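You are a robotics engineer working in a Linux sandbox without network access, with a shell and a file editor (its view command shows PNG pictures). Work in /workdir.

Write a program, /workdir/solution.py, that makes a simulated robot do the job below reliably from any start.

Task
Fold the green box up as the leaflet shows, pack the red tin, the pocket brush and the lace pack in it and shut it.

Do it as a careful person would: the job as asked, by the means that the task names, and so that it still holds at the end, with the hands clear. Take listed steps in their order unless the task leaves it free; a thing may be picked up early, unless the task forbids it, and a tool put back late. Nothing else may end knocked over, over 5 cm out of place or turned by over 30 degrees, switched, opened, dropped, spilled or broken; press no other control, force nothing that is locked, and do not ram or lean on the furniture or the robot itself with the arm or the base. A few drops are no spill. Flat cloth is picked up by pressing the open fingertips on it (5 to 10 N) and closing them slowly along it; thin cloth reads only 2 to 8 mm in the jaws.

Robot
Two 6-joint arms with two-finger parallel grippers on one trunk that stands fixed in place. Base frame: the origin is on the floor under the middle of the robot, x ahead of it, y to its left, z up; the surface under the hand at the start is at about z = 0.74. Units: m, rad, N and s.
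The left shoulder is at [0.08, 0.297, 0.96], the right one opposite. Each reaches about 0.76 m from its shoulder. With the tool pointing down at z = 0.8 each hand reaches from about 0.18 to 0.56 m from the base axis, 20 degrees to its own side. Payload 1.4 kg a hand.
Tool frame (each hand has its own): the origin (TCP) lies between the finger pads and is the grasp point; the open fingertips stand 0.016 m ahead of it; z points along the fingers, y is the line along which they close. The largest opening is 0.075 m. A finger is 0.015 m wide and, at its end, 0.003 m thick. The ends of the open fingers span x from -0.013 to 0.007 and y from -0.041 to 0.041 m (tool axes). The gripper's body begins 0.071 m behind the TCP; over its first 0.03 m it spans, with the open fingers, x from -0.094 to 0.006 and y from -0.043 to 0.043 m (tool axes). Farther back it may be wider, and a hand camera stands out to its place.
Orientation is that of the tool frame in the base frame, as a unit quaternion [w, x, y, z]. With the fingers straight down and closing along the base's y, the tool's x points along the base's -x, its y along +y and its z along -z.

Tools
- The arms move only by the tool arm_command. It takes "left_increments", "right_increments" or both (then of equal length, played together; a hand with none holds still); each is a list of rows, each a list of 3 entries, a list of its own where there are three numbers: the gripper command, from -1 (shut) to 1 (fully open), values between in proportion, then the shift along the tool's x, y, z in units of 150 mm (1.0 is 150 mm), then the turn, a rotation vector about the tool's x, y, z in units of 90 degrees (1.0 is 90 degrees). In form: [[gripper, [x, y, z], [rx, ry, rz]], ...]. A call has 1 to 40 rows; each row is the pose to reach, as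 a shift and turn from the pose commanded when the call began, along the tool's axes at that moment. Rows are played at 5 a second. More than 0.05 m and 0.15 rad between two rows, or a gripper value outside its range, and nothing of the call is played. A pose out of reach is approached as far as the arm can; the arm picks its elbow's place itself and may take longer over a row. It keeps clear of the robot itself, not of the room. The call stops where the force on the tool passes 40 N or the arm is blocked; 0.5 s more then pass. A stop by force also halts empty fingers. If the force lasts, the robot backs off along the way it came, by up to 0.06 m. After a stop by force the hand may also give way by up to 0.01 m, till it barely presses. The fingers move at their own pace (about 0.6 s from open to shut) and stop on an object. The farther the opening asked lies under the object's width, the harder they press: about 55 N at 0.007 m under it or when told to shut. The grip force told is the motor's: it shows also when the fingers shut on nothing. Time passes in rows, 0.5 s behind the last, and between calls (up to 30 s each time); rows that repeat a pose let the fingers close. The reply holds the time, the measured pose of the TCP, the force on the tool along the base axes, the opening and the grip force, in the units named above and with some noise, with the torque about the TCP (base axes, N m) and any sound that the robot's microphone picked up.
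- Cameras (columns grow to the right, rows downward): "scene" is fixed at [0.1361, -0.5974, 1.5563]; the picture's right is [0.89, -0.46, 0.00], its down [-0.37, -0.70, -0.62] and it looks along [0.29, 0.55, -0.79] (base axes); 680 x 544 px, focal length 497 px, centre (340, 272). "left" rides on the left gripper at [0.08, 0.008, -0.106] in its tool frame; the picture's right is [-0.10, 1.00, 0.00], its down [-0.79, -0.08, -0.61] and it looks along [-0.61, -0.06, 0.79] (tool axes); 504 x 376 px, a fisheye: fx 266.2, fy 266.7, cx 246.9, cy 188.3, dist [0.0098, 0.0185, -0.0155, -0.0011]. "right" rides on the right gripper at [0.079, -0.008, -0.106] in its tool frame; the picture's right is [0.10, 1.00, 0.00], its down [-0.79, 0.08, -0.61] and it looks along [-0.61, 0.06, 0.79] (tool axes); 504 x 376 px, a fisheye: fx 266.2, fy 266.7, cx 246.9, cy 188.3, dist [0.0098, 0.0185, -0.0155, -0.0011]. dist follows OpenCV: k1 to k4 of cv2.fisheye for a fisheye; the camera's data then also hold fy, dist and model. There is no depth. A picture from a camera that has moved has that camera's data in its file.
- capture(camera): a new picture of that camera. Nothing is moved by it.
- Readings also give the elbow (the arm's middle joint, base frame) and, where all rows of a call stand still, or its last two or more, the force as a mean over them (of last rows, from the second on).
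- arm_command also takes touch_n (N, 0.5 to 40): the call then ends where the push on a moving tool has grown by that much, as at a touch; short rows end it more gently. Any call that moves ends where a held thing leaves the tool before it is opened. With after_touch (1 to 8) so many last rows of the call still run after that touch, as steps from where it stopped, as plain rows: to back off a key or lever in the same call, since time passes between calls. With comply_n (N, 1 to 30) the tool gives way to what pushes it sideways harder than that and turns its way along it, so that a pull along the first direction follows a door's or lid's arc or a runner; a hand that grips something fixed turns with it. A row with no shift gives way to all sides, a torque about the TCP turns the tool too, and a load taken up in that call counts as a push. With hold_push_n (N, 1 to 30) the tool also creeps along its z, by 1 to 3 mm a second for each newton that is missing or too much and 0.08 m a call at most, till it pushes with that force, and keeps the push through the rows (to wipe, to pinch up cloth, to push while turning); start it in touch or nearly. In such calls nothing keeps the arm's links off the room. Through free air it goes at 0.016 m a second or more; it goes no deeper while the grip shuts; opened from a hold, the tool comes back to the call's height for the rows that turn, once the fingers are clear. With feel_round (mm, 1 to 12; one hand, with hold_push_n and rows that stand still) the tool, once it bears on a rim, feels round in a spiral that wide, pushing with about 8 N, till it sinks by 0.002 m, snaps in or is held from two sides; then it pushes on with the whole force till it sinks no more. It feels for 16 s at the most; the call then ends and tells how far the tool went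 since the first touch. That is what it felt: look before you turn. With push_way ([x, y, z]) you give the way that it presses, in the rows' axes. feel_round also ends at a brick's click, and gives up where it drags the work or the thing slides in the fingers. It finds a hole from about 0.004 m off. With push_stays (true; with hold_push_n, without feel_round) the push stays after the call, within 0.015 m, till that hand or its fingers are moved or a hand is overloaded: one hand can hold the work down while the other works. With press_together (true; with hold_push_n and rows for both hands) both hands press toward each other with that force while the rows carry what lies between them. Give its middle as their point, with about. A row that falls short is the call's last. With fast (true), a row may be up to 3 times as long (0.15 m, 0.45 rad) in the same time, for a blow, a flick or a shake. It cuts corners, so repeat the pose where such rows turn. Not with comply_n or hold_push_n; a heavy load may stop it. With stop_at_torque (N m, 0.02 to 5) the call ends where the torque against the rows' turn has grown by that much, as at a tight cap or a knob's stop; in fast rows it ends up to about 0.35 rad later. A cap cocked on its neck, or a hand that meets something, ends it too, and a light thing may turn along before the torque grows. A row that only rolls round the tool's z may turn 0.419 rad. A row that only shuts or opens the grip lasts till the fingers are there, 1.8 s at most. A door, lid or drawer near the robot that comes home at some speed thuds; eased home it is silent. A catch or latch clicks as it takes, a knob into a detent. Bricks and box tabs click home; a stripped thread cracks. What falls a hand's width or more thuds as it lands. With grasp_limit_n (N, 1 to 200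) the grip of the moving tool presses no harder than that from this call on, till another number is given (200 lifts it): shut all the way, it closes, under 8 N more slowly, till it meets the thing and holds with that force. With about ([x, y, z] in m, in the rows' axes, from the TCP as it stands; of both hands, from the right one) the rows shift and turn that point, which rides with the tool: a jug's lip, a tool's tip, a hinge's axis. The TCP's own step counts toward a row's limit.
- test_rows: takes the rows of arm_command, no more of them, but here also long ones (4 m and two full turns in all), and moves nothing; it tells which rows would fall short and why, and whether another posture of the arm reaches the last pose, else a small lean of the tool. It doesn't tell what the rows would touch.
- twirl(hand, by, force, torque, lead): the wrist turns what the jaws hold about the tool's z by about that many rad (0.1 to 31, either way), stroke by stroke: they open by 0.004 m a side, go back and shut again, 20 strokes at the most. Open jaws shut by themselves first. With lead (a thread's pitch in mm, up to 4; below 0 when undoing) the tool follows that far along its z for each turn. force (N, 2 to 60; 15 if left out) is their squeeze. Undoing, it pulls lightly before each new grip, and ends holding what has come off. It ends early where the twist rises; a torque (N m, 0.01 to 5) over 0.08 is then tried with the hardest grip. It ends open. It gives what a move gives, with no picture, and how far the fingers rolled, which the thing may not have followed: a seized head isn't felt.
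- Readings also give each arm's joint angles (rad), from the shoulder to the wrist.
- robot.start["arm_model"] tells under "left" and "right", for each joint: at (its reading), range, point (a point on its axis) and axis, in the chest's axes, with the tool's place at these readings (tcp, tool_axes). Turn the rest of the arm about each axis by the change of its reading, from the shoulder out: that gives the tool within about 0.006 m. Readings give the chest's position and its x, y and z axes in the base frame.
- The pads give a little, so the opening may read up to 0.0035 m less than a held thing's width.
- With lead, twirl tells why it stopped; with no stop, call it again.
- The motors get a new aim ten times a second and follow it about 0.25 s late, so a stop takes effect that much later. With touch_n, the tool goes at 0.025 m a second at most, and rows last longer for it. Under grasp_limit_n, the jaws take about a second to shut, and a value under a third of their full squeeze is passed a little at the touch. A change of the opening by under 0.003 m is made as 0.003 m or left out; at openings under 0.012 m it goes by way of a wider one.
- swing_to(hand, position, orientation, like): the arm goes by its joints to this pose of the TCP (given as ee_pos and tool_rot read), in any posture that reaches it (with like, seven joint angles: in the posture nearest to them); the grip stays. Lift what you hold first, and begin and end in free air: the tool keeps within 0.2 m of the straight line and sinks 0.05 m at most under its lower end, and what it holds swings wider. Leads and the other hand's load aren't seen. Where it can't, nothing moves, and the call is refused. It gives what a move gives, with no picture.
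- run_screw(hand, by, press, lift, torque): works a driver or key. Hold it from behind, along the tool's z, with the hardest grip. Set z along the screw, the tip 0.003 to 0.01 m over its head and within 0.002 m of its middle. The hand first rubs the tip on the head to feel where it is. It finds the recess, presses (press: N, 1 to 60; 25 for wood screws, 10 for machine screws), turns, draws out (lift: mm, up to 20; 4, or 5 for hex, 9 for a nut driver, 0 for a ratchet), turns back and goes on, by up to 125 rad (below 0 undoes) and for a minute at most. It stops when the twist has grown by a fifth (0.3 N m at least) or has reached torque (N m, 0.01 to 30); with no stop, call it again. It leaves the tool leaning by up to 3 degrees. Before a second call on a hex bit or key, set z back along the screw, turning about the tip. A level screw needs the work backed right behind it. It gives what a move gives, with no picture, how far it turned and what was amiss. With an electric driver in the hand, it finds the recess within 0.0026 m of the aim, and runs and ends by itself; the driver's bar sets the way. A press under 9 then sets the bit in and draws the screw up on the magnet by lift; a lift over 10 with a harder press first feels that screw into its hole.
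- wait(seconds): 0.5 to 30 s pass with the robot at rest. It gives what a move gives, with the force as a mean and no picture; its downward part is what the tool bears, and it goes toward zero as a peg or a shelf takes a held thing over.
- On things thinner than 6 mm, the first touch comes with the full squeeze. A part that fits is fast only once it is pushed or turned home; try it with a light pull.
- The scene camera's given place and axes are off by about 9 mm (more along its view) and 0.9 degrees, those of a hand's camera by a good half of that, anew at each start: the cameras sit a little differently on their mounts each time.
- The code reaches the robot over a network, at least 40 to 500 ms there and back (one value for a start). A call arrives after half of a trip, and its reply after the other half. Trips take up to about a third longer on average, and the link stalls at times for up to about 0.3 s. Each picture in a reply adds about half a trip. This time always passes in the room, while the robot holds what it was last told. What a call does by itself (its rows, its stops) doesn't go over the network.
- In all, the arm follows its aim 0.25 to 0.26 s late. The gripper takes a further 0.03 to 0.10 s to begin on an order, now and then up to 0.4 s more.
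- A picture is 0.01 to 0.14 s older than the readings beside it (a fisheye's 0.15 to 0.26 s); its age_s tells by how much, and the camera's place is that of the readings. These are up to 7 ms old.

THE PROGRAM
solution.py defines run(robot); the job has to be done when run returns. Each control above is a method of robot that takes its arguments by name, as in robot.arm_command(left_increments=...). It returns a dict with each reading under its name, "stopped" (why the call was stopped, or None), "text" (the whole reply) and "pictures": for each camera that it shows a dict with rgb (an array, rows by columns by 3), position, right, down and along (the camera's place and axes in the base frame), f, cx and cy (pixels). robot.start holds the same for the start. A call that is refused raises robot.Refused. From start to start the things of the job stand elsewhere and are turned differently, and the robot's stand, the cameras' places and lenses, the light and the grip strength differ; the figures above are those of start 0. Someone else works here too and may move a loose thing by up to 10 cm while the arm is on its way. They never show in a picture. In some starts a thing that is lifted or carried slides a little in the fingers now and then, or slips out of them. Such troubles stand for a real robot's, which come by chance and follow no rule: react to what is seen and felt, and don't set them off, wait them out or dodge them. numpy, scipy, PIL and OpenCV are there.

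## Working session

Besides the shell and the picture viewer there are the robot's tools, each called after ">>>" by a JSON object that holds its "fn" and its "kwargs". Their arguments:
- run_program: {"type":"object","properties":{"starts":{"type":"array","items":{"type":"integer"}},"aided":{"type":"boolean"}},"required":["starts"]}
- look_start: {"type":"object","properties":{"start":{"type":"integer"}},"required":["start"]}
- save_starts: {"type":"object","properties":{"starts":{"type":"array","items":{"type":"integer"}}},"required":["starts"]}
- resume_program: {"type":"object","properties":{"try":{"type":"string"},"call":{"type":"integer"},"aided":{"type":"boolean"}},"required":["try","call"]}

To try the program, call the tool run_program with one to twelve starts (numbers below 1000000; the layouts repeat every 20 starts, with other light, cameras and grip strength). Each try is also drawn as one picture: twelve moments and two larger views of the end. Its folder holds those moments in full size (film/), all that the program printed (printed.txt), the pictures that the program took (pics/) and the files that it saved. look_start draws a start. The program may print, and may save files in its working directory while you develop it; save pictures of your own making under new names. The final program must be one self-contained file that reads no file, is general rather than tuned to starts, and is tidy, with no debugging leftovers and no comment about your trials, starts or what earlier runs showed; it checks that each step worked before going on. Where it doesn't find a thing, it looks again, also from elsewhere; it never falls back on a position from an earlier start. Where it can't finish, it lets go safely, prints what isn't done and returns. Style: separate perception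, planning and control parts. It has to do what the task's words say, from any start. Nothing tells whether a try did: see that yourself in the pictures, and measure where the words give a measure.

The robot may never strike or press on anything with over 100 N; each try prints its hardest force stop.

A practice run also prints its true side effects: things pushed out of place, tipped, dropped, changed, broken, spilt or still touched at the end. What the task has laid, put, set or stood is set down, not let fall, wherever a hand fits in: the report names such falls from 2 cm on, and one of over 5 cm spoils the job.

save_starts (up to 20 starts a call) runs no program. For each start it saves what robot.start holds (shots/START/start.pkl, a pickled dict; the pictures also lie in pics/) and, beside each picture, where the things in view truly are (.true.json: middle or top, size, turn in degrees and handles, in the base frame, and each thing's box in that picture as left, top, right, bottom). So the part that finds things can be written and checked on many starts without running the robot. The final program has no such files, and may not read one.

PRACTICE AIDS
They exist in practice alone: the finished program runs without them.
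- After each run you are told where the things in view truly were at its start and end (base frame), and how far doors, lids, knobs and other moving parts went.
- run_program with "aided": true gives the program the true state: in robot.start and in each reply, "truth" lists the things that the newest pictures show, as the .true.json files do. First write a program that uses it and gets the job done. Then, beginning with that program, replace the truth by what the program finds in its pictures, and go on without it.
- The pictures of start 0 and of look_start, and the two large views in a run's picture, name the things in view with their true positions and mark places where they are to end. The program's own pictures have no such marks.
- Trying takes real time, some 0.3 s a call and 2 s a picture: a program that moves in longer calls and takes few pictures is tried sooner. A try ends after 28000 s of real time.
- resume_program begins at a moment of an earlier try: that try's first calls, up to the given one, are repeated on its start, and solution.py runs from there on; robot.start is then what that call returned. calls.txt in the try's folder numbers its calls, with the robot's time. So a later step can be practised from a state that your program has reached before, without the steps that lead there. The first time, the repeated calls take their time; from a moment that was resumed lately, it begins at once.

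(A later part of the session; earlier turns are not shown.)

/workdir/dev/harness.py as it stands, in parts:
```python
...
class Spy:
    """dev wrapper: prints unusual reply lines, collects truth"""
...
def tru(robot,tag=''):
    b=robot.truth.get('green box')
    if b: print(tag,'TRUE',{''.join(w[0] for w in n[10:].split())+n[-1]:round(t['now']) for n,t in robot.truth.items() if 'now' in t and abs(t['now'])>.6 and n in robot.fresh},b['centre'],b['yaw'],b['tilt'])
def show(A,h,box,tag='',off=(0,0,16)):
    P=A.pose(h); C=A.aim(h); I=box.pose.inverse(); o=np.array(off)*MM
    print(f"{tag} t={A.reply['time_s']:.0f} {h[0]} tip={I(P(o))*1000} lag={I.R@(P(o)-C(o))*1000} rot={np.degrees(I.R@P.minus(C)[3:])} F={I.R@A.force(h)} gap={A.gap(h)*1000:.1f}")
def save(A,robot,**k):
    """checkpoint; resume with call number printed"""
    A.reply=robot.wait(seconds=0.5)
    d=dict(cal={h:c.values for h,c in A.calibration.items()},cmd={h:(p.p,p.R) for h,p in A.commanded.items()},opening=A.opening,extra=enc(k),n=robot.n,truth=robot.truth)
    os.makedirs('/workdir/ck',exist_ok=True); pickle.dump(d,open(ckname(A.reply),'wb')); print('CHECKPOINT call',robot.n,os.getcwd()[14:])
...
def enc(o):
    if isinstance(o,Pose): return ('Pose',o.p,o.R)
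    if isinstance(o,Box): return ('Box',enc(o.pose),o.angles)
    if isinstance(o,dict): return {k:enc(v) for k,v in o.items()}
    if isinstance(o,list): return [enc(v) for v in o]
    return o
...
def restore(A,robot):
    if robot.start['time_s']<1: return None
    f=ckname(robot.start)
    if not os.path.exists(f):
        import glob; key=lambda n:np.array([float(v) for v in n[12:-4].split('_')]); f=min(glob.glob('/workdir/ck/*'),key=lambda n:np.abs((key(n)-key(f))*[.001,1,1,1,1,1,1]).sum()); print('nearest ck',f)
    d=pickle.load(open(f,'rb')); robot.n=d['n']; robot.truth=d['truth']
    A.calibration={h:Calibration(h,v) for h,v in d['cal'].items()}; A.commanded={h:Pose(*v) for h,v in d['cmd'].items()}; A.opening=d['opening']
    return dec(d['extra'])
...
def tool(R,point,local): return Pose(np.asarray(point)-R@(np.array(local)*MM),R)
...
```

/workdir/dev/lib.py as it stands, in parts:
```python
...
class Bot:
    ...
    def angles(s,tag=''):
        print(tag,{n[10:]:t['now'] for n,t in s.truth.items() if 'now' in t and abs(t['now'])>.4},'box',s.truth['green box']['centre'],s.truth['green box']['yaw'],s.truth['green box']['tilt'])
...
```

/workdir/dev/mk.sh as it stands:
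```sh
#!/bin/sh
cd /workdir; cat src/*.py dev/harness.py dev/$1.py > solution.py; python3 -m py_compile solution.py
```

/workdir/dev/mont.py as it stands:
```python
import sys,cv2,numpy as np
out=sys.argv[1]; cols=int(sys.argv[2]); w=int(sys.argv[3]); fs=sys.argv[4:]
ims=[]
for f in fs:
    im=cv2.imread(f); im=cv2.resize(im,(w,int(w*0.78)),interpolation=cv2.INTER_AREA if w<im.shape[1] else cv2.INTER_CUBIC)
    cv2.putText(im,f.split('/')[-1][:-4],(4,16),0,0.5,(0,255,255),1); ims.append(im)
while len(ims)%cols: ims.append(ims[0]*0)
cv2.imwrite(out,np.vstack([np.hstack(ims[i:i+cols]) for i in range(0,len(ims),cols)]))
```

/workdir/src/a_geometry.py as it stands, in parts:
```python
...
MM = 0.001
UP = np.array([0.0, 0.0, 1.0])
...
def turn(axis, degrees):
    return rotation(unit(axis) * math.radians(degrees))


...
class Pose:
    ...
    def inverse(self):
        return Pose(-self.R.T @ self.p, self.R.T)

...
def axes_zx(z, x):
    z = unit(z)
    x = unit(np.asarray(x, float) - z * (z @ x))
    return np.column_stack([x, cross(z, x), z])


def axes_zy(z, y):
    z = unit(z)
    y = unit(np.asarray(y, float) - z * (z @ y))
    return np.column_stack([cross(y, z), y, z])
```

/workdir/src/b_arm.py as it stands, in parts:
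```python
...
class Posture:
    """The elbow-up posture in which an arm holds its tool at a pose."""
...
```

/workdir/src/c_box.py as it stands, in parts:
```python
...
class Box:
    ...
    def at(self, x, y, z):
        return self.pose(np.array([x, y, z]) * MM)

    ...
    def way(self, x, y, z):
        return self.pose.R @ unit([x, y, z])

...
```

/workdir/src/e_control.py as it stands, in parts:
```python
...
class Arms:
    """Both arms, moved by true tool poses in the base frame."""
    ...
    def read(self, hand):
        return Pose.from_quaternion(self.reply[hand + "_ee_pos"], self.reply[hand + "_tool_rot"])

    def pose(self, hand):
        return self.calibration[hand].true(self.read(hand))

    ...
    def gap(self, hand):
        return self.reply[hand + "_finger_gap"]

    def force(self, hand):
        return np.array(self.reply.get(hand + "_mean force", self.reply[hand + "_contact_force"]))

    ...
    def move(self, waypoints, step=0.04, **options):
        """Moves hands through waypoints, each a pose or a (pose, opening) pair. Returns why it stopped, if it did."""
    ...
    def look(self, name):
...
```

>>> {"fn": "run_program", "kwargs": {"starts": [14], "aided": true}}

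```text
start 14: the program ran to its end; ended at 71 s after 43 calls; force stops 0; side effects: none; picture: runs/005_start14/film.png
truly, at the start (base frame, m): green box middle [0.362, -0.159, 0.741], turned 175.0 degrees; red tin middle [0.261, 0.217, 0.757], turned -117.0 degrees; green box inside top [0.362, -0.161, 0.743], turned 175.0 degrees; pocket brush middle [0.337, 0.178, 0.758], turned -117.0 degrees; lace pack middle [0.408, 0.142, 0.756], turned -117.0 degrees; goods board middle [0.328, 0.183, 0.744], turned -117.0 degrees; green box right side middle [0.242, -0.148, 0.741], turned to -0.0 degrees (shut 90.0, open 0.0); green box right front ear middle [0.252, -0.041, 0.741], turned to -0.0 degrees (shut 90.0, open 0.0); green box front wall middle [0.373, -0.049, 0.741], turned to -0.0 degrees (shut 90.0, open 0.0); green box right back ear middle [0.232, -0.255, 0.741], turned to 0.0 degrees (shut 90.0, open 0.0); green box back wall middle [0.352, -0.269, 0.741], turned to -0.0 degrees (shut 90.0, open 0.0); green box wall top middle [0.376, -0.017, 0.741], turned to -0.0 degrees (shut 90.0, open 0.0); green box inner wall middle [0.379, 0.015, 0.741], turned to -0.0 degrees (shut 90.0, open 0.0); green box left side middle [0.482, -0.171, 0.741], turned to 0.0 degrees (shut 90.0, open 0.0); green box left front ear middle [0.492, -0.063, 0.741], turned to -0.0 degrees (shut 90.0, open 0.0); green box left back ear middle [0.472, -0.278, 0.741], turned to 0.0 degrees (shut 90.0, open 0.0)
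truly, at the end (base frame, m): green box middle [0.362, -0.159, 0.742], turned 175.0 degrees; red tin middle [0.261, 0.217, 0.757], turned -117.0 degrees; green box inside top [0.362, -0.161, 0.743], turned 175.0 degrees; pocket brush middle [0.337, 0.178, 0.758], turned -117.0 degrees; lace pack middle [0.408, 0.142, 0.756], turned -117.0 degrees; green box back wall middle [0.352, -0.269, 0.742], turned to 0.0 degrees (shut 90.0, open 0.0); green box front wall middle [0.373, -0.049, 0.741], turned to -0.0 degrees (shut 90.0, open 0.0); green box right side middle [0.242, -0.148, 0.742], turned to 0.0 degrees (shut 90.0, open 0.0); green box left side middle [0.482, -0.171, 0.742], turned to 0.0 degrees (shut 90.0, open 0.0); green box wall top middle [0.376, -0.017, 0.741], turned to 0.0 degrees (shut 90.0, open 0.0); green box right back ear middle [0.232, -0.255, 0.742], turned to 0.0 degrees (shut 90.0, open 0.0); green box left back ear middle [0.472, -0.278, 0.742], turned to 0.0 degrees (shut 90.0, open 0.0); green box right front ear middle [0.252, -0.041, 0.742], turned to -0.0 degrees (shut 90.0, open 0.0); green box left front ear middle [0.492, -0.063, 0.742], turned to -0.0 degrees (shut 90.0, open 0.0); green box inner wall middle [0.379, 0.015, 0.741], turned to 0.0 degrees (shut 90.0, open 0.0); green box lid middle [0.342, -0.375, 0.742], turned to -0.0 degrees (shut 90.0, open 0.0)
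truly, parts that move: green box right side turns from 90 (shut) to 0 (open) degrees: -0 at the start, -0 to -0 on the way, 0 at the end; green box right front ear turns from 90 (shut) to 0 (open) degrees: -0 at the start, -0 to -0 on the way, -0 at the end; green box front wall turns from 90 (shut) to 0 (open) degrees: -0 at the start, -0 to -0 on the way, -0 at the end; green box right back ear turns from 90 (shut) to 0 (open) degrees: 0 at the start, 0 to 0 on the way, 0 at the end; green box back wall turns from 90 (shut) to 0 (open) degrees: -0 at the start, -0 to -0 on the way, 0 at the end; green box wall top turns from 90 (shut) to 0 (open) degrees: -0 at the start, -0 to -0 on the way, 0 at the end; green box inner wall turns from 90 (shut) to 0 (open) degrees: -0 at the start, -0 to -0 on the way, 0 at the end; green box left side turns from 90 (shut) to 0 (open) degrees: 0 at the start, 0 to 0 on the way, 0 at the end
search [ 0.4 -0.2  0.7] 176.0 2.2638479145473043
cal 0.8014227532560261 [ 362.5 -152.1  739.9] 175.76483604843813
scene 158 282
CHECKPOINT call 29 005_start14
 t=53 r tip=[-0.9  0.2 20.5] lag=[-0.9  0.2  0.5] rot=[-0.2  0.1 -0.2] F=[0.6 0.7 2.6] gap=0.0
12 t=54 r tip=[-0.4  0.7 14.6] lag=[-0.4  0.7  2.6] rot=[-0.2  0.1 -0.2] F=[-0.1 -0.1  1.3] gap=0.0
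8 t=55 r tip=[-0.9  0.5 10. ] lag=[-0.9  0.5  2. ] rot=[-0.2  0.1 -0. ] F=[0.1 0.  0.9] gap=0.0
5 t=57 r tip=[-0.7  0.5  7.5] lag=[-0.7  0.5  2.5] rot=[-0.2  0.1 -0. ] F=[-0.3 -0.3  0.8] gap=0.0
2 t=58 r tip=[-0.6  0.8  3.7] lag=[-0.6  0.8  1.7] rot=[-0.2  0.1 -0. ] F=[1.  1.  1.2] gap=0.0
-1 t=59 r tip=[-0.5  0.4  3.5] lag=[-0.5  0.4  4.5] rot=[-0.2  0.1 -0. ] F=[-0.   0.4  2.9] gap=0.0
-4 t=61 r tip=[-0.5  0.3  3.4] lag=[-0.5  0.3  7.4] rot=[-0.2  0.1  0.1] F=[1.6 1.4 4.8] gap=0.0
-7 t=62 r tip=[-0.6  0.6  3.2] lag=[-0.6  0.6 10.2] rot=[-0.2  0.1 -0. ] F=[2.9 1.5 7.4] gap=0.0
-11 t=63 r tip=[-0.5  0.7  3. ] lag=[-0.5  0.7 14. ] rot=[-0.2  0.1 -0. ] F=[ 3.2  1.3 10.9] gap=0.0
-15 t=65 r tip=[-0.6  0.8  2.8] lag=[-0.6  0.8 17.8] rot=[ 0.1  0.2 -0. ] F=[ 4.1  1.4 13. ] gap=0.0
-7 t=66 r tip=[-0.4  0.3  3.2] lag=[-0.4  0.3 10.2] rot=[0.2 0.1 0. ] F=[2.  1.7 6.1] gap=0.0
0 t=68 r tip=[-0.5  0.6  3.5] lag=[-0.5  0.6  3.5] rot=[ 0.2  0.1 -0. ] F=[-0.7 -0.6  2.8] gap=0.0
8 t=69 r tip=[-0.3  0.9  5.5] lag=[-0.3  0.9 -2.5] rot=[ 0.2 -0.1  0. ] F=[-1.9 -1.4 -2. ] gap=0.0
```

```bash
cd /workdir; cat > dev/x1.py <<'E'
def run(robot):
    robot=Spy(robot); A=Arms(robot); S=restore(A,robot)
    box=S['box']; h='right'; s=-1
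    R0=max([axes_zy(-UP,box.way(k,0,0)) for k in(1,-1)],key=lambda R:Posture(h,tool(R,box.at(s*120,0,0),(0,0,16))).margin)
    k=np.sign(R0[:,1]@box.way(s,0,0))   # tool y sign of the outer finger
    def P(tilt,gap,z,x=84):
        R=turn(box.way(0,-s,0),tilt)@R0
        return (tool(R,box.at(s*x,0,z),(0,-k*gap/2,16)),gap*MM)
    A.move({h:[P(-3,75,100),P(-3,75,20)]})
    A.move({h:[P(-3,75,-9)]*3},step=.005); show(A,h,box,'down',(0,-k*37.5,16)); A.look(h)
    A.move({h:[P(-3,63,-9)]*3},step=.002); show(A,h,box,'pinch',(0,-k*31.5,16)); A.look(h);tru(robot)
    for t,g in((8,60),(20,57),(35,54)):
        A.move({h:[P(t,g,-9)]},step=.004); show(A,h,box,f'rock {t}',(0,-k*g/2,16)); A.look(h);tru(robot)
    save(A,robot,**S)
    A.move({h:[P(35,75,-9)]*3},step=.004); A.look(h);tru(robot,'let go')
    A.move({h:[P(35,75,60)]}); A.look('scene');tru(robot,'let go')
E
dev/mk.sh x1
```

```text
(no output)
```

>>> {"fn": "resume_program", "kwargs": {"try": "005_start14", "call": 29, "aided": true}}

```text
start 14: the program ran to its end; ended at 69 s after 16 calls; force stops 0; side effects: none; picture: runs/006_start14/film.png
truly, at the start (base frame, m): green box middle [0.362, -0.159, 0.741], turned 175.0 degrees; red tin middle [0.261, 0.217, 0.757], turned -117.0 degrees; green box inside top [0.362, -0.161, 0.743], turned 175.0 degrees; pocket brush middle [0.337, 0.178, 0.758], turned -117.0 degrees; lace pack middle [0.408, 0.142, 0.756], turned -117.0 degrees; goods board middle [0.328, 0.183, 0.744], turned -117.0 degrees; green box right side middle [0.242, -0.148, 0.741], turned to -0.0 degrees (shut 90.0, open 0.0); green box right front ear middle [0.252, -0.041, 0.741], turned to -0.0 degrees (shut 90.0, open 0.0); green box front wall middle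 [0.373, -0.049, 0.741], turned to -0.0 degrees (shut 90.0, open 0.0); green box right back ear middle [0.232, -0.255, 0.741], turned to 0.0 degrees (shut 90.0, open 0.0); green box back wall middle [0.352, -0.269, 0.741], turned to -0.0 degrees (shut 90.0, open 0.0); green box wall top middle [0.376, -0.017, 0.741], turned to -0.0 degrees (shut 90.0, open 0.0); green box inner wall middle [0.379, 0.015, 0.741], turned to -0.0 degrees (shut 90.0, open 0.0); green box left side middle [0.482, -0.171, 0.741], turned to 0.0 degrees (shut 90.0, open 0.0); green box left front ear middle [0.492, -0.063, 0.741], turned to -0.0 degrees (shut 90.0, open 0.0); green box left back ear middle [0.472, -0.278, 0.741], turned to 0.0 degrees (shut 90.0, open 0.0)
truly, at the end (base frame, m): green box middle [0.367, -0.158, 0.742], turned 174.0 degrees; red tin middle [0.261, 0.217, 0.757], turned -117.0 degrees; green box inside top [0.367, -0.16, 0.743], turned 174.0 degrees; pocket brush middle [0.337, 0.178, 0.758], turned -117.0 degrees; lace pack middle [0.408, 0.142, 0.756], turned -117.0 degrees; green box left side middle [0.487, -0.17, 0.742], turned to 0.0 degrees (shut 90.0, open 0.0); green box left back ear middle [0.476, -0.277, 0.742], turned to 0.0 degrees (shut 90.0, open 0.0); green box left front ear middle [0.498, -0.063, 0.742], turned to 0.0 degrees (shut 90.0, open 0.0); green box back wall middle [0.356, -0.268, 0.741], turned to -0.0 degrees (shut 90.0, open 0.0); green box front wall middle [0.378, -0.048, 0.742], turned to 0.0 degrees (shut 90.0, open 0.0); green box wall top middle [0.382, -0.016, 0.742], turned to 0.0 degrees (shut 90.0, open 0.0); green box inner wall middle [0.385, 0.016, 0.742], turned to 0.0 degrees (shut 90.0, open 0.0); leaflet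 middle [0.694, -0.089, 0.873], turned -95.0 degrees; green box left lid wing middle [0.454, -0.388, 0.742], turned to 0.0 degrees (shut 90.0, open 0.0); green box right side middle [0.247, -0.146, 0.741], turned to -0.0 degrees (shut 90.0, open 0.0); green box lid middle [0.345, -0.373, 0.741], turned to 0.0 degrees (shut 90.0, open 0.0)
truly, parts that move: green box right side turns from 90 (shut) to 0 (open) degrees: -0 at the start, -0 to -0 on the way, -0 at the end; green box right front ear turns from 90 (shut) to 0 (open) degrees: -0 at the start, -0 to -0 on the way, -0 at the end; green box front wall turns from 90 (shut) to 0 (open) degrees: -0 at the start, -0 to -0 on the way, 0 at the end; green box right back ear turns from 90 (shut) to 0 (open) degrees: 0 at the start, 0 to 0 on the way, 0 at the end; green box back wall turns from 90 (shut) to 0 (open) degrees: -0 at the start, -0 to -0 on the way, -0 at the end; green box wall top turns from 90 (shut) to 0 (open) degrees: -0 at the start, -0 to -0 on the way, 0 at the end; green box inner wall turns from 90 (shut) to 0 (open) degrees: -0 at the start, -0 to -0 on the way, 0 at the end; green box left side turns from 90 (shut) to 0 (open) degrees: 0 at the start, 0 to 0 on the way, 0 at the end
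down t=55 r tip=[-85.4  -0.4   3.2] lag=[-1.4 -0.4 12.2] rot=[ 0.2  0.5 -0.1] F=[ 1.1 -0.   4.9] gap=74.8
pinch t=57 r tip=[-90.7  -1.1   2.8] lag=[-6.7 -1.1 11.8] rot=[-0.1  1.2 -0.1] F=[-3.7 -1.5  4.5] gap=62.5
 TRUE {} [0.363, -0.159, 0.741] 174.0 0
rock 8 t=59 r tip=[-91.4  -0.7   3.4] lag=[-7.4 -0.7 12.4] rot=[0.  1.3 0.1] F=[-2.1 -1.5  5.9] gap=59.4
 TRUE {} [0.364, -0.159, 0.741] 174.0 0
rock 20 t=61 r tip=[-92.5  -0.1   4.2] lag=[-8.5 -0.1 13.2] rot=[0.4 1.5 0. ] F=[-0.7 -0.7  7.2] gap=56.3
 TRUE {} [0.364, -0.159, 0.741] 174.0 0
rock 35 t=64 r tip=[-92.9   0.1   4.6] lag=[-8.9  0.1 13.6] rot=[ 0.7  2.3 -0.2] F=[ 1.3 -0.7  7.5] gap=53.1
 TRUE {} [0.365, -0.159, 0.741] 174.0 0
CHECKPOINT call 41 006_start14
let go TRUE {} [0.367, -0.158, 0.741] 174.0 0
let go TRUE {} [0.367, -0.158, 0.742] 174.0 0
```

```bash
cd /workdir; ls runs/006_start14/pics | grep png | tr '\n' ' '; python3 dev/mont.py v/m.png 3 560 $(ls runs/006_start14/pics/*right.png | tail -6 | head -3)
```

```text
042_right.png 044_right.png 047_right.png 049_right.png 051_right.png 055_right.png 057_scene.png 
```

View /workdir/v/m.png

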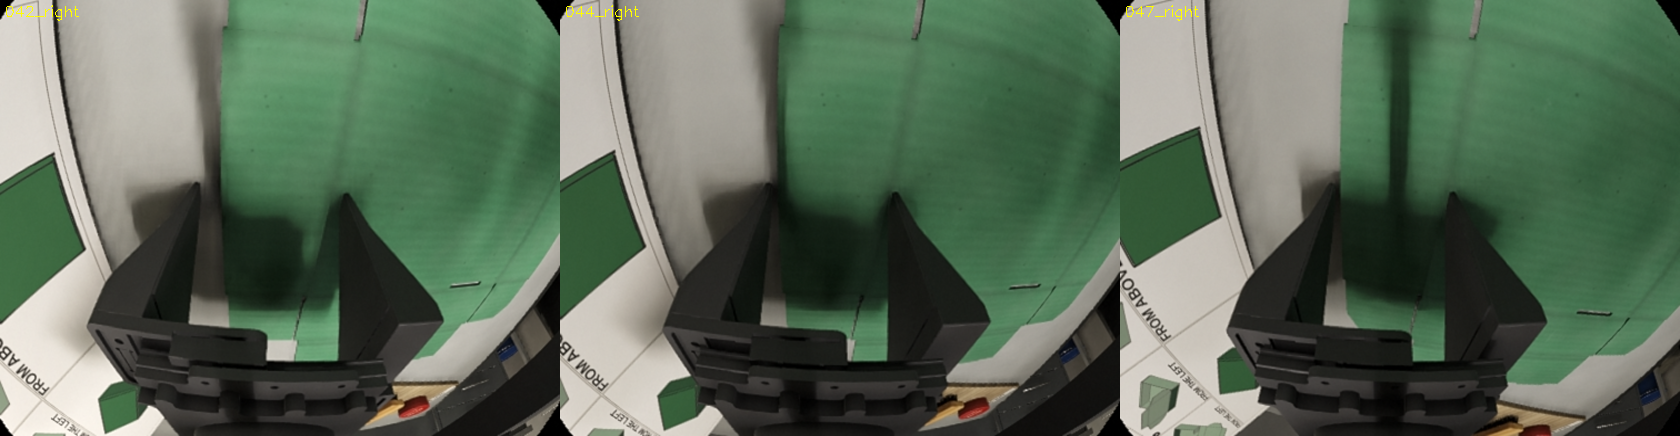

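```bash
cd /workdir; cat > dev/x1.py <<'E'
def run(robot):
    robot=Spy(robot); A=Arms(robot); S=restore(A,robot)
    box=S['box']; h='right'; s=-1
    R0=max([axes_zy(-UP,box.way(k,0,0)) for k in(1,-1)],key=lambda R:Posture(h,tool(R,box.at(s*120,0,0),(0,0,16))).margin)
    k=np.sign(R0[:,1]@box.way(s,0,0))   # tool y sign of the outer finger
    def P(tilt,gap,z,x):
        R=turn(box.way(0,-s,0),tilt)@R0
        return (tool(R,box.at(s*x,0,z),(0,-k*gap/2,16)),gap*MM)
    A.move({h:[P(-3,75,100,77),P(-3,75,20,77)]})
    A.move({h:[P(-3,75,-11,77)]*3},step=.005); show(A,h,box,'down',(0,-k*37.5,16))
    A.move({h:[P(-3,69,-11,80),P(-3,66,-11,81)]},step=.002); show(A,h,box,'pinch',(0,-k*33,16)); A.look(h);tru(robot)
    for t,g in((8,62),(20,59),(35,56)):
        A.move({h:[P(t,g,-11,82)]},step=.003); show(A,h,box,f'rock {t}',(0,-k*g/2,16)); A.look(h);tru(robot)
    save(A,robot,**S)
    A.move({h:[P(35,75,-9,82)]*3},step=.004); A.look(h);tru(robot,'let go')
E
dev/mk.sh x1
```

```text
(no output)
```

>>> {"fn": "resume_program", "kwargs": {"try": "005_start14", "call": 29, "aided": true}}

```text
start 14: the program ran to its end; ended at 68 s after 13 calls; force stops 0; side effects: wj box is still touched; picture: runs/007_start14/film.png
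truly, at the start (base frame, m): green box middle [0.362, -0.159, 0.741], turned 175.0 degrees; red tin middle [0.261, 0.217, 0.757], turned -117.0 degrees; green box inside top [0.362, -0.161, 0.743], turned 175.0 degrees; pocket brush middle [0.337, 0.178, 0.758], turned -117.0 degrees; lace pack middle [0.408, 0.142, 0.756], turned -117.0 degrees; goods board middle [0.328, 0.183, 0.744], turned -117.0 degrees; green box right side middle [0.242, -0.148, 0.741], turned to -0.0 degrees (shut 90.0, open 0.0); green box right front ear middle [0.252, -0.041, 0.741], turned to -0.0 degrees (shut 90.0, open 0.0); green box front wall middle [0.373, -0.049, 0.741], turned to -0.0 degrees (shut 90.0, open 0.0); green box right back ear middle [0.232, -0.255, 0.741], turned to 0.0 degrees (shut 90.0, open 0.0); green box back wall middle [0.352, -0.269, 0.741], turned to -0.0 degrees (shut 90.0, open 0.0); green box wall top middle [0.376, -0.017, 0.741], turned to -0.0 degrees (shut 90.0, open 0.0); green box inner wall middle [0.379, 0.015, 0.741], turned to -0.0 degrees (shut 90.0, open 0.0); green box left side middle [0.482, -0.171, 0.741], turned to 0.0 degrees (shut 90.0, open 0.0); green box left front ear middle [0.492, -0.063, 0.741], turned to -0.0 degrees (shut 90.0, open 0.0); green box left back ear middle [0.472, -0.278, 0.741], turned to 0.0 degrees (shut 90.0, open 0.0)
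truly, at the end (base frame, m): green box middle [0.37, -0.157, 0.741], turned 174.0 degrees; red tin middle [0.261, 0.217, 0.757], turned -117.0 degrees; green box inside top [0.37, -0.159, 0.743], turned 174.0 degrees; pocket brush middle [0.337, 0.178, 0.758], turned -117.0 degrees; lace pack middle [0.408, 0.142, 0.756], turned -117.0 degrees; green box left side middle [0.49, -0.17, 0.742], turned to 0.4 degrees (shut 90.0, open 0.0); green box left front ear middle [0.502, -0.063, 0.742], turned to 0.0 degrees (shut 90.0, open 0.0); green box left back ear middle [0.479, -0.277, 0.742], turned to 0.0 degrees (shut 90.0, open 0.0); green box front wall middle [0.382, -0.047, 0.742], turned to 0.0 degrees (shut 90.0, open 0.0); green box back wall middle [0.359, -0.267, 0.742], turned to 0.0 degrees (shut 90.0, open 0.0); green box wall top middle [0.385, -0.015, 0.742], turned to 0.0 degrees (shut 90.0, open 0.0); green box inner wall middle [0.389, 0.017, 0.742], turned to 0.0 degrees (shut 90.0, open 0.0); green box left lid wing middle [0.456, -0.387, 0.742], turned to 0.0 degrees (shut 90.0, open 0.0); leaflet middle [0.694, -0.089, 0.873], turned -95.0 degrees; green box right side middle [0.25, -0.145, 0.742], turned to 0.0 degrees (shut 90.0, open 0.0); green box lid middle [0.347, -0.372, 0.742], turned to -0.0 degrees (shut 90.0, open 0.0)
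truly, parts that move: green box right side turns from 90 (shut) to 0 (open) degrees: -0 at the start, -0 to -0 on the way, 0 at the end; green box right front ear turns from 90 (shut) to 0 (open) degrees: -0 at the start, -0 to -0 on the way, -0 at the end; green box front wall turns from 90 (shut) to 0 (open) degrees: -0 at the start, -0 to -0 on the way, 0 at the end; green box right back ear turns from 90 (shut) to 0 (open) degrees: 0 at the start, 0 to 0 on the way, 0 at the end; green box back wall turns from 90 (shut) to 0 (open) degrees: -0 at the start, -0 to -0 on the way, 0 at the end; green box wall top turns from 90 (shut) to 0 (open) degrees: -0 at the start, -0 to -0 on the way, 0 at the end; green box inner wall turns from 90 (shut) to 0 (open) degrees: -0 at the start, -0 to -0 on the way, 0 at the end; green box left side turns from 90 (shut) to 0 (open) degrees: 0 at the start, 0 to 0.4 on the way, 0.4 at the end
down t=55 r tip=[-78.1   0.5   3.5] lag=[-1.1  0.5 14.5] rot=[ 0.2  0.1 -0.1] F=[2.6 0.8 5.2] gap=74.8
pinch t=56 r tip=[-83.6   0.2   2.5] lag=[-2.6  0.2 13.5] rot=[ 0.1  0.8 -0.2] F=[-2.  -1.1  6.3] gap=66.5
 TRUE {} [0.363, -0.159, 0.741] 175.0 0
rock 8 t=59 r tip=[-86.2   0.5   3.4] lag=[-4.2  0.5 14.4] rot=[0.  0.7 0.1] F=[-1.  -1.4  8. ] gap=63.3
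 TRUE {} [0.362, -0.159, 0.741] 175.0 0
rock 20 t=61 r tip=[-86.6   1.1   4.1] lag=[-4.6  1.1 15.1] rot=[0.7 1.  0.1] F=[ 0.3 -1.1  7.5] gap=60.3
 TRUE {} [0.363, -0.159, 0.741] 175.0 0
rock 35 t=64 r tip=[-90.7   0.1   4.9] lag=[-8.7  0.1 15.9] rot=[ 1.   2.3 -0.5] F=[ 2.2 -0.7  8.3] gap=57.0
 TRUE {} [0.368, -0.158, 0.741] 174.0 0
CHECKPOINT call 40 007_start14
let go TRUE {} [0.37, -0.157, 0.741] 174.0 0
```

```bash
cd /workdir; python3 - <<'E'
import cv2,glob,numpy as np
fs=sorted(glob.glob('runs/007_start14/pics/*right.png'))[:3]
cv2.imwrite('v/m.png',np.hstack([cv2.resize(((cv2.imread(f)[110:260,130:350]/255.)**.6*255).astype(np.uint8),None,fx=2.6,fy=2.6,interpolation=cv2.INTER_CUBIC) for f in fs]))
E
```

```text
(no output)
```

View /workdir/v/m.png

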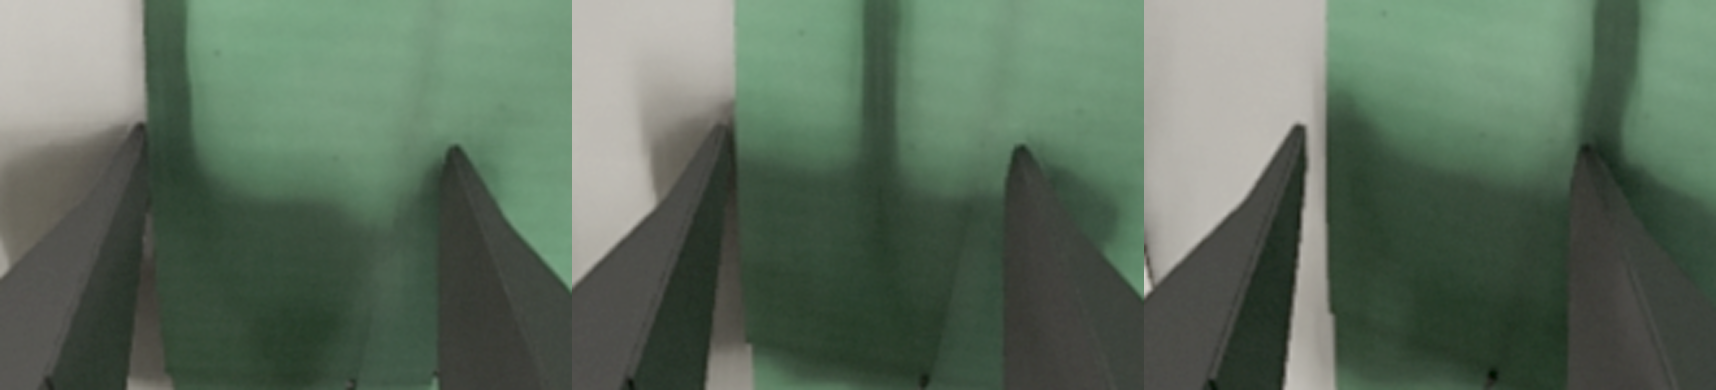

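```bash
cd /workdir; cat > dev/x1.py <<'E'
def run(robot):
    robot=Spy(robot); A=Arms(robot); S=restore(A,robot)
    box=S['box']; h='right'; s=-1
    R0=max([axes_zy(-UP,box.way(k,0,0)) for k in(1,-1)],key=lambda R:Posture(h,tool(R,box.at(s*120,0,0),(0,0,16))).margin)
    k=np.sign(R0[:,1]@box.way(s,0,0))   # tool y sign of the outer finger
    def P(tilt,gap,z,x,g=None):
        R=turn(box.way(0,-s,0),tilt)@R0
        return (tool(R,box.at(s*x,0,z),(0,-k*gap/2,16)),(gap if g is None else g)*MM)
    def sh(tag): 
        show(A,h,box,tag,(0,-k*A.gap(h)*500,16)); print('    outer',box.pose.inverse()(A.pose(h)([0,k*A.gap(h)/2,.016]))*1000,A.reply['right_finger_force'])
    A.move({h:[P(-3,75,100,77),P(-3,75,20,77)]})
    A.move({h:[P(-3,75,-16,77)]*3},step=.005); sh('down')
    A.opening[h]=0
    A.move({h:[P(-3,70,-16,79,0)]*6},step=.002,grasp_limit_n=7); sh('pinch'); A.look(h);tru(robot)
    for t in(1,5,10,20,35):
        A.move({h:[P(t,A.gap(h)*1000,-16,80,0)]},step=.003); sh(f'rock {t}'); A.look(h);tru(robot)
    save(A,robot,**S)
    A.move({h:[P(35,75,-9,82)]*3},step=.004); A.look(h);tru(robot,'let go')
E
dev/mk.sh x1
```

```text
(no output)
```

>>> {"fn": "resume_program", "kwargs": {"try": "005_start14", "call": 29, "aided": true}}

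```text
start 14: the program ran to its end; ended at 80 s after 17 calls; force stops 0; side effects: wj box is still touched; picture: runs/008_start14/film.png
truly, at the start (base frame, m): green box middle [0.362, -0.159, 0.741], turned 175.0 degrees; red tin middle [0.261, 0.217, 0.757], turned -117.0 degrees; green box inside top [0.362, -0.161, 0.743], turned 175.0 degrees; pocket brush middle [0.337, 0.178, 0.758], turned -117.0 degrees; lace pack middle [0.408, 0.142, 0.756], turned -117.0 degrees; goods board middle [0.328, 0.183, 0.744], turned -117.0 degrees; green box right side middle [0.242, -0.148, 0.741], turned to -0.0 degrees (shut 90.0, open 0.0); green box right front ear middle [0.252, -0.041, 0.741], turned to -0.0 degrees (shut 90.0, open 0.0); green box front wall middle [0.373, -0.049, 0.741], turned to -0.0 degrees (shut 90.0, open 0.0); green box right back ear middle [0.232, -0.255, 0.741], turned to 0.0 degrees (shut 90.0, open 0.0); green box back wall middle [0.352, -0.269, 0.741], turned to -0.0 degrees (shut 90.0, open 0.0); green box wall top middle [0.376, -0.017, 0.741], turned to -0.0 degrees (shut 90.0, open 0.0); green box inner wall middle [0.379, 0.015, 0.741], turned to -0.0 degrees (shut 90.0, open 0.0); green box left side middle [0.482, -0.171, 0.741], turned to 0.0 degrees (shut 90.0, open 0.0); green box left front ear middle [0.492, -0.063, 0.741], turned to -0.0 degrees (shut 90.0, open 0.0); green box left back ear middle [0.472, -0.278, 0.741], turned to 0.0 degrees (shut 90.0, open 0.0)
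truly, at the end (base frame, m): green box middle [0.371, -0.155, 0.741], turned 174.0 degrees; red tin middle [0.261, 0.217, 0.757], turned -117.0 degrees; green box inside top [0.37, -0.157, 0.743], turned 174.0 degrees; pocket brush middle [0.337, 0.178, 0.758], turned -117.0 degrees; lace pack middle [0.408, 0.142, 0.756], turned -117.0 degrees; green box left side middle [0.491, -0.168, 0.742], turned to 0.2 degrees (shut 90.0, open 0.0); green box left front ear middle [0.502, -0.061, 0.742], turned to 0.0 degrees (shut 90.0, open 0.0); green box left back ear middle [0.479, -0.275, 0.742], turned to 0.0 degrees (shut 90.0, open 0.0); green box front wall middle [0.383, -0.045, 0.742], turned to 0.0 degrees (shut 90.0, open 0.0); green box back wall middle [0.359, -0.265, 0.741], turned to -0.0 degrees (shut 90.0, open 0.0); green box wall top middle [0.386, -0.013, 0.742], turned to -0.0 degrees (shut 90.0, open 0.0); green box inner wall middle [0.389, 0.019, 0.742], turned to -0.0 degrees (shut 90.0, open 0.0); leaflet middle [0.694, -0.089, 0.873], turned -95.0 degrees; green box left lid wing middle [0.456, -0.385, 0.742], turned to 0.0 degrees (shut 90.0, open 0.0); green box right side middle [0.251, -0.142, 0.742], turned to 0.0 degrees (shut 90.0, open 0.0); green box lid middle [0.347, -0.37, 0.741], turned to 0.0 degrees (shut 90.0, open 0.0)
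truly, parts that move: green box right side turns from 90 (shut) to 0 (open) degrees: -0 at the start, -0 to -0 on the way, 0 at the end; green box right front ear turns from 90 (shut) to 0 (open) degrees: -0 at the start, -0 to -0 on the way, 0 at the end; green box front wall turns from 90 (shut) to 0 (open) degrees: -0 at the start, -0 to -0 on the way, 0 at the end; green box right back ear turns from 90 (shut) to 0 (open) degrees: 0 at the start, 0 to 0 on the way, 0 at the end; green box back wall turns from 90 (shut) to 0 (open) degrees: -0 at the start, -0 to -0 on the way, -0 at the end; green box wall top turns from 90 (shut) to 0 (open) degrees: -0 at the start, -0 to -0 on the way, -0 at the end; green box inner wall turns from 90 (shut) to 0 (open) degrees: -0 at the start, -0 to -0 on the way, -0 at the end; green box left side turns from 90 (shut) to 0 (open) degrees: 0 at the start, 0 to 4.5 on the way, 0.2 at the end
down t=55 r tip=[-78.8   0.3   3.2] lag=[-1.7  0.3 19.2] rot=[ 0.   0.1 -0.1] F=[2.1 0.2 7.4] gap=74.8
    outer [-153.5    0.4   -0.5] 0.0
pinch t=62 r tip=[-82.8   0.3   2.4] lag=[-2.2  0.3 18.5] rot=[ 0.1  0.8 -0.2] F=[-1.9 -0.9  8.2] gap=66.9
    outer [-149.6    0.5   -0.2] 4.9
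 TRUE {} [0.363, -0.159, 0.741] 174.0 0
rock 1 t=64 r tip=[-82.9   0.    2.6] lag=[-2.9  0.  18.6] rot=[-0.   0.5 -0. ] F=[-2.1 -0.8  9.7] gap=66.8
    outer [-149.7    0.1    4.3] 4.5
 TRUE {'lse': 4} [0.363, -0.159, 0.741] 174.0 0
rock 5 t=67 r tip=[-95.4   0.8   2.5] lag=[ 2.7  0.8 16.9] rot=[ 0.8 -0.4  0. ] F=[ 2.9  0.6 10.8] gap=30.4
    outer [-125.8    0.8    4.9] 0.5
 TRUE {} [0.37, -0.159, 0.741] 174.0 0
rock 10 t=70 r tip=[-104.2   -0.7    3.4] lag=[-9.3 -0.7 16.8] rot=[0.5 2.1 0.1] F=[-2.3 -1.   5.5] gap=0.0
    outer [-104.2   -0.7    3.4] 28.3
 TRUE {} [0.376, -0.159, 0.741] 173.0 0
rock 20 t=72 r tip=[-103.    -0.9    3.6] lag=[-23.   -0.9  19.6] rot=[ 0.4  5.4 -0.3] F=[-3.4 -1.2  5.1] gap=0.0
    outer [-103.    -0.9    3.6] 28.4
 TRUE {} [0.376, -0.159, 0.741] 173.0 0
rock 35 t=75 r tip=[-99.   -2.8   4. ] lag=[-19.   -2.8  20. ] rot=[-0.4  4.9 -1.1] F=[-1.6  1.8  5.4] gap=0.0
    outer [-99.   -2.8   4. ] 27.9
 TRUE {} [0.374, -0.157, 0.741] 173.0 0
CHECKPOINT call 44 008_start14
let go TRUE {} [0.371, -0.155, 0.741] 174.0 0
```

```bash
cd /workdir; cat > dev/x1.py <<'E'
def run(robot):
    robot=Spy(robot); A=Arms(robot); S=restore(A,robot)
    box=S['box']; h='right'; s=-1
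    R0=max([axes_zy(-UP,box.way(k,0,0)) for k in(1,-1)],key=lambda R:Posture(h,tool(R,box.at(s*120,0,0),(0,0,16))).margin)
    k=np.sign(R0[:,1]@box.way(s,0,0))   # tool y sign of the outer finger
    def P(tilt,gap,z,x,g=None):
        R=turn(box.way(0,-s,0),tilt)@R0
        return (tool(R,box.at(s*x,0,z),(0,-k*gap/2,16)),(gap if g is None else g)*MM)
    def sh(tag): 
        show(A,h,box,tag,(0,-k*A.gap(h)*500,16)); print('    outer',box.pose.inverse()(A.pose(h)([0,k*A.gap(h)/2,.016]))*1000,A.reply['right_finger_force'],box.pose.R.T@A.reply['right_torque']*100)
    A.move({h:[P(-3,75,100,77),P(-3,75,20,77)]})
    A.move({h:[P(-3,75,-35,75)]*3},step=.005); sh('down')
    A.opening[h]=0
    A.move({h:[P(-3,70,-35,77,0)]*6},step=.002,grasp_limit_n=14); sh('pinch'); A.look(h);tru(robot)
    for t in(1,4,8,15,25,35):
        A.move({h:[P(t,A.gap(h)*1000,-35,78,0)]},step=.003); sh(f'rock {t}'); A.look(h);tru(robot)
        if A.gap(h)<.04: break
    save(A,robot,**S)
    A.move({h:[P(t,75,-35,78)]*3},step=.004); A.look(h);tru(robot,'let go')
E
dev/mk.sh x1
```

```text
(no output)
```

>>> {"fn": "resume_program", "kwargs": {"try": "005_start14", "call": 29, "aided": true}}

```text
start 14: the program ran to its end; ended at 77 s after 17 calls; force stops 0; side effects: wj box left side is still touched; picture: runs/009_start14/film.png
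truly, at the start (base frame, m): green box middle [0.362, -0.159, 0.741], turned 175.0 degrees; red tin middle [0.261, 0.217, 0.757], turned -117.0 degrees; green box inside top [0.362, -0.161, 0.743], turned 175.0 degrees; pocket brush middle [0.337, 0.178, 0.758], turned -117.0 degrees; lace pack middle [0.408, 0.142, 0.756], turned -117.0 degrees; goods board middle [0.328, 0.183, 0.744], turned -117.0 degrees; green box right side middle [0.242, -0.148, 0.741], turned to -0.0 degrees (shut 90.0, open 0.0); green box right front ear middle [0.252, -0.041, 0.741], turned to -0.0 degrees (shut 90.0, open 0.0); green box front wall middle [0.373, -0.049, 0.741], turned to -0.0 degrees (shut 90.0, open 0.0); green box right back ear middle [0.232, -0.255, 0.741], turned to 0.0 degrees (shut 90.0, open 0.0); green box back wall middle [0.352, -0.269, 0.741], turned to -0.0 degrees (shut 90.0, open 0.0); green box wall top middle [0.376, -0.017, 0.741], turned to -0.0 degrees (shut 90.0, open 0.0); green box inner wall middle [0.379, 0.015, 0.741], turned to -0.0 degrees (shut 90.0, open 0.0); green box left side middle [0.482, -0.171, 0.741], turned to 0.0 degrees (shut 90.0, open 0.0); green box left front ear middle [0.492, -0.063, 0.741], turned to -0.0 degrees (shut 90.0, open 0.0); green box left back ear middle [0.472, -0.278, 0.741], turned to 0.0 degrees (shut 90.0, open 0.0)
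truly, at the end (base frame, m): green box middle [0.385, -0.166, 0.742], turned -180.0 degrees; red tin middle [0.261, 0.217, 0.757], turned -117.0 degrees; green box inside top [0.385, -0.167, 0.743], turned -180.0 degrees; pocket brush middle [0.337, 0.178, 0.758], turned -117.0 degrees; lace pack middle [0.408, 0.142, 0.756], turned -117.0 degrees; green box left side middle [0.506, -0.165, 0.742], turned to 0.4 degrees (shut 90.0, open 0.0); green box left back ear middle [0.507, -0.273, 0.742], turned to 0.0 degrees (shut 90.0, open 0.0); green box left front ear middle [0.505, -0.057, 0.742], turned to 0.0 degrees (shut 90.0, open 0.0); green box back wall middle [0.386, -0.276, 0.742], turned to 0.0 degrees (shut 90.0, open 0.0); green box front wall middle [0.385, -0.055, 0.742], turned to 0.1 degrees (shut 90.0, open 0.0); green box wall top middle [0.385, -0.022, 0.742], turned to 0.0 degrees (shut 90.0, open 0.0); leaflet middle [0.694, -0.089, 0.873], turned -95.0 degrees; green box inner wall middle [0.385, 0.009, 0.742], turned to 0.0 degrees (shut 90.0, open 0.0); green box left lid wing middle [0.496, -0.385, 0.742], turned to 0.3 degrees (shut 90.0, open 0.0); green box right side middle [0.265, -0.166, 0.743], turned to -0.0 degrees (shut 90.0, open 0.0); green box lid middle [0.387, -0.382, 0.742], turned to -0.0 degrees (shut 90.0, open 0.0)
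truly, parts that move: green box right side turns from 90 (shut) to 0 (open) degrees: -0 at the start, -0 to -0 on the way, -0 at the end; green box right front ear turns from 90 (shut) to 0 (open) degrees: -0 at the start, -0 to -0 on the way, -0 at the end; green box front wall turns from 90 (shut) to 0 (open) degrees: -0 at the start, -0 to 0.1 on the way, 0.1 at the end; green box right back ear turns from 90 (shut) to 0 (open) degrees: 0 at the start, 0 to 0 on the way, 0 at the end; green box back wall turns from 90 (shut) to 0 (open) degrees: -0 at the start, -0 to -0 on the way, 0 at the end; green box wall top turns from 90 (shut) to 0 (open) degrees: -0 at the start, -0 to -0 on the way, 0 at the end; green box inner wall turns from 90 (shut) to 0 (open) degrees: -0 at the start, -0 to -0 on the way, 0 at the end; green box left side turns from 90 (shut) to 0 (open) degrees: 0 at the start, 0 to 20.5 on the way, 0.4 at the end
down t=56 r tip=[-78.2   1.4   1.8] lag=[-2.9  1.4 36.8] rot=[ 0.7  0.4 -0.3] F=[ 7.3  1.8 13.9] gap=74.5
    outer [-152.6    1.8   -1.6] 0.0 [-19.5  46.7   7. ]
pinch t=63 r tip=[-94.6   1.3   1.4] lag=[-9.2  1.3 36.8] rot=[0.9 1.9 0.1] F=[-1.9 -0.6 14.2] gap=53.2
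    outer [-147.8    1.2    0.4] 13.6 [ -9.1 -53.8  -1. ]
 TRUE {'lse': 2} [0.361, -0.159, 0.741] 175.0 0
rock 1 t=64 r tip=[-93.7  -0.3   2.2] lag=[-15.7  -0.3  37.2] rot=[0.4 2.7 0.3] F=[-2.1 -1.4 15.6] gap=53.2
    outer [-146.7   -0.6    5.6] 13.2 [ -4.2 -64.5   2. ]
 TRUE {'lse': 6} [0.361, -0.159, 0.741] 175.0 0
rock 4 t=66 r tip=[-93.9  -0.1   2. ] lag=[-15.9  -0.1  37. ] rot=[0.5 2.8 0.3] F=[-1.2 -1.6 16.8] gap=53.2
    outer [-146.7   -0.4    8.3] 12.7 [ -5.9 -68.6   2. ]
 TRUE {'lse': 9} [0.361, -0.159, 0.741] 175.0 0
rock 8 t=68 r tip=[-93.5  -0.3   2.7] lag=[-15.5  -0.3  37.7] rot=[1.  3.  0.1] F=[-1.7 -1.2 16.3] gap=53.2
    outer [-145.7   -0.5   12.9] 13.0 [ -8.6 -73.8   1. ]
 TRUE {'lse': 13} [0.361, -0.159, 0.741] 175.0 0
rock 15 t=70 r tip=[-93.8   1.4   3.3] lag=[-15.8   1.4  38.3] rot=[ 1.6  3.2 -0.4] F=[ 0.2 -3.1 16.9] gap=53.2
    outer [-144.3    1.4   20. ] 12.1 [-13.2 -79.2  -3. ]
 TRUE {'lse': 20} [0.362, -0.159, 0.741] 175.0 0
rock 25 t=73 r tip=[-115.5   -4.9    3.3] lag=[-24.2  -4.9  32. ] rot=[ 0.8  6.4 -0.5] F=[ 6.3  2.2 12.6] gap=23.8
    outer [-135.9   -4.9   15.7] 0.0 [-10.3  -9.8   1. ]
 TRUE {'lse': 3} [0.383, -0.166, 0.742] -180.0 0
CHECKPOINT call 44 009_start14
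let go TRUE {} [0.385, -0.166, 0.742] -180.0 0
```

```bash
cd /workdir
cat > dev/x1.py <<'E'
def run(robot):
    robot=Spy(robot); A=Arms(robot); S=restore(A,robot)
    box=S['box']; h='right'; log=[]; rng=np.random.default_rng(0)
    for R,pt in((axes_zx(-UP,[-1,0,0]),(0,0)),(turn([1,0,0],25)@axes_zx(-UP,[0,-1,0]),(40,60)),(turn([0,1,0],-25)@axes_zx(-UP,[-1,-.5,0]),(-60,-40))):
        P=lambda x,y,z:tool(R,box.at(pt[0]+x,pt[1]+y,z),(0,0,16))
        A.move({h:[(P(0,0,70),0.0),P(0,0,10)]})
        for x,y,z in((0,0,-10),(0,0,-25),(6,0,-25),(0,6,-25),(-6,0,-25),(0,-6,-25),(0,0,-40),(0,0,-10)):
            A.move({h:[P(x,y,z)]*4},step=.01); log.append((enc(A.read(h)),enc(A.commanded[h]),A.force(h),A.reply['right_torque'],A.reply['right_joint angles']))
        A.move({h:[P(0,0,70)]})
    pickle.dump(log,open('log.pkl','wb'))
E
dev/mk.sh x1
```

```text
(no output)
```

>>> {"fn": "resume_program", "kwargs": {"try": "005_start14", "call": 29}}

```text
start 14: the program ran to its end; ended at 101 s after 30 calls; force stops 1, the hardest at 45 N; side effects: none; picture: runs/010_start14/film.png
truly, at the start (base frame, m): green box middle [0.362, -0.159, 0.741], turned 175.0 degrees; red tin middle [0.261, 0.217, 0.757], turned -117.0 degrees; green box inside top [0.362, -0.161, 0.743], turned 175.0 degrees; pocket brush middle [0.337, 0.178, 0.758], turned -117.0 degrees; lace pack middle [0.408, 0.142, 0.756], turned -117.0 degrees; goods board middle [0.328, 0.183, 0.744], turned -117.0 degrees; green box right side middle [0.242, -0.148, 0.741], turned to -0.0 degrees (shut 90.0, open 0.0); green box right front ear middle [0.252, -0.041, 0.741], turned to -0.0 degrees (shut 90.0, open 0.0); green box front wall middle [0.373, -0.049, 0.741],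 turned to -0.0 degrees (shut 90.0, open 0.0); green box right back ear middle [0.232, -0.255, 0.741], turned to 0.0 degrees (shut 90.0, open 0.0); green box back wall middle [0.352, -0.269, 0.741], turned to -0.0 degrees (shut 90.0, open 0.0); green box wall top middle [0.376, -0.017, 0.741], turned to -0.0 degrees (shut 90.0, open 0.0); green box inner wall middle [0.379, 0.015, 0.741], turned to -0.0 degrees (shut 90.0, open 0.0); green box left side middle [0.482, -0.171, 0.741], turned to 0.0 degrees (shut 90.0, open 0.0); green box left front ear middle [0.492, -0.063, 0.741], turned to -0.0 degrees (shut 90.0, open 0.0); green box left back ear middle [0.472, -0.278, 0.741], turned to 0.0 degrees (shut 90.0, open 0.0)
truly, at the end (base frame, m): green box middle [0.369, -0.157, 0.742], turned 174.0 degrees; red tin middle [0.261, 0.217, 0.757], turned -117.0 degrees; green box inside top [0.369, -0.158, 0.743], turned 174.0 degrees; pocket brush middle [0.337, 0.178, 0.758], turned -117.0 degrees; lace pack middle [0.408, 0.142, 0.756], turned -117.0 degrees; green box left side middle [0.489, -0.169, 0.742], turned to 0.0 degrees (shut 90.0, open 0.0); green box front wall middle [0.38, -0.047, 0.742], turned to 0.0 degrees (shut 90.0, open 0.0); green box left front ear middle [0.499, -0.062, 0.742], turned to 0.0 degrees (shut 90.0, open 0.0); green box wall top middle [0.383, -0.014, 0.742], turned to -0.0 degrees (shut 90.0, open 0.0); green box inner wall middle [0.386, 0.017, 0.742], turned to -0.0 degrees (shut 90.0, open 0.0); green box back wall middle [0.358, -0.267, 0.742], turned to 0.0 degrees (shut 90.0, open 0.0); green box left back ear middle [0.478, -0.276, 0.742], turned to 0.0 degrees (shut 90.0, open 0.0); green box right side middle [0.249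, -0.145, 0.742], turned to 0.0 degrees (shut 90.0, open 0.0); green box right front ear middle [0.26, -0.038, 0.742], turned to 0.0 degrees (shut 90.0, open 0.0); green box right back ear middle [0.238, -0.252, 0.742], turned to 0.0 degrees (shut 90.0, open 0.0); green box lid middle [0.348, -0.372, 0.741], turned to -0.0 degrees (shut 90.0, open 0.0)
truly, parts that move: green box right side turns from 90 (shut) to 0 (open) degrees: -0 at the start, -0 to -0 on the way, 0 at the end; green box right front ear turns from 90 (shut) to 0 (open) degrees: -0 at the start, -0 to -0 on the way, 0 at the end; green box front wall turns from 90 (shut) to 0 (open) degrees: -0 at the start, -0 to -0 on the way, 0 at the end; green box right back ear turns from 90 (shut) to 0 (open) degrees: 0 at the start, 0 to 0 on the way, 0 at the end; green box back wall turns from 90 (shut) to 0 (open) degrees: -0 at the start, -0 to -0 on the way, 0 at the end; green box wall top turns from 90 (shut) to 0 (open) degrees: -0 at the start, -0 to -0 on the way, -0 at the end; green box inner wall turns from 90 (shut) to 0 (open) degrees: -0 at the start, -0 to -0 on the way, -0 at the end; green box left side turns from 90 (shut) to 0 (open) degrees: 0 at the start, 0 to 0 on the way, 0 at the end
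  ! 47 arm_command stops so far: 1, the hardest at 45 N
  ! 47 arm_command stopped in row 2 (right hand): the force on the tool passed its limit at 45 N (the readings are from after the stop); the commanded pose is now the measured one
  ! 48 arm_command stops so far: 1, the hardest at 45 N
  ! 49 arm_command stops so far: 1, the hardest at 45 N
  ! 50 arm_command stops so far: 1, the hardest at 45 N
  ! 51 arm_command stops so far: 1, the hardest at 45 N
  ! 52 arm_command stops so far: 1, the hardest at 45 N
  ! 53 arm_command stops so far: 1, the hardest at 45 N
  ! 54 arm_command stops so far: 1, the hardest at 45 N
  ! 55 arm_command stops so far: 1, the hardest at 45 N
  ! 56 arm_command stops so far: 1, the hardest at 45 N
  ! 57 arm_command stops so far: 1, the hardest at 45 N
  ! 58 arm_command stops so far: 1, the hardest at 45 N
  ! 59 arm_command stops so far: 1, the hardest at 45 N
```

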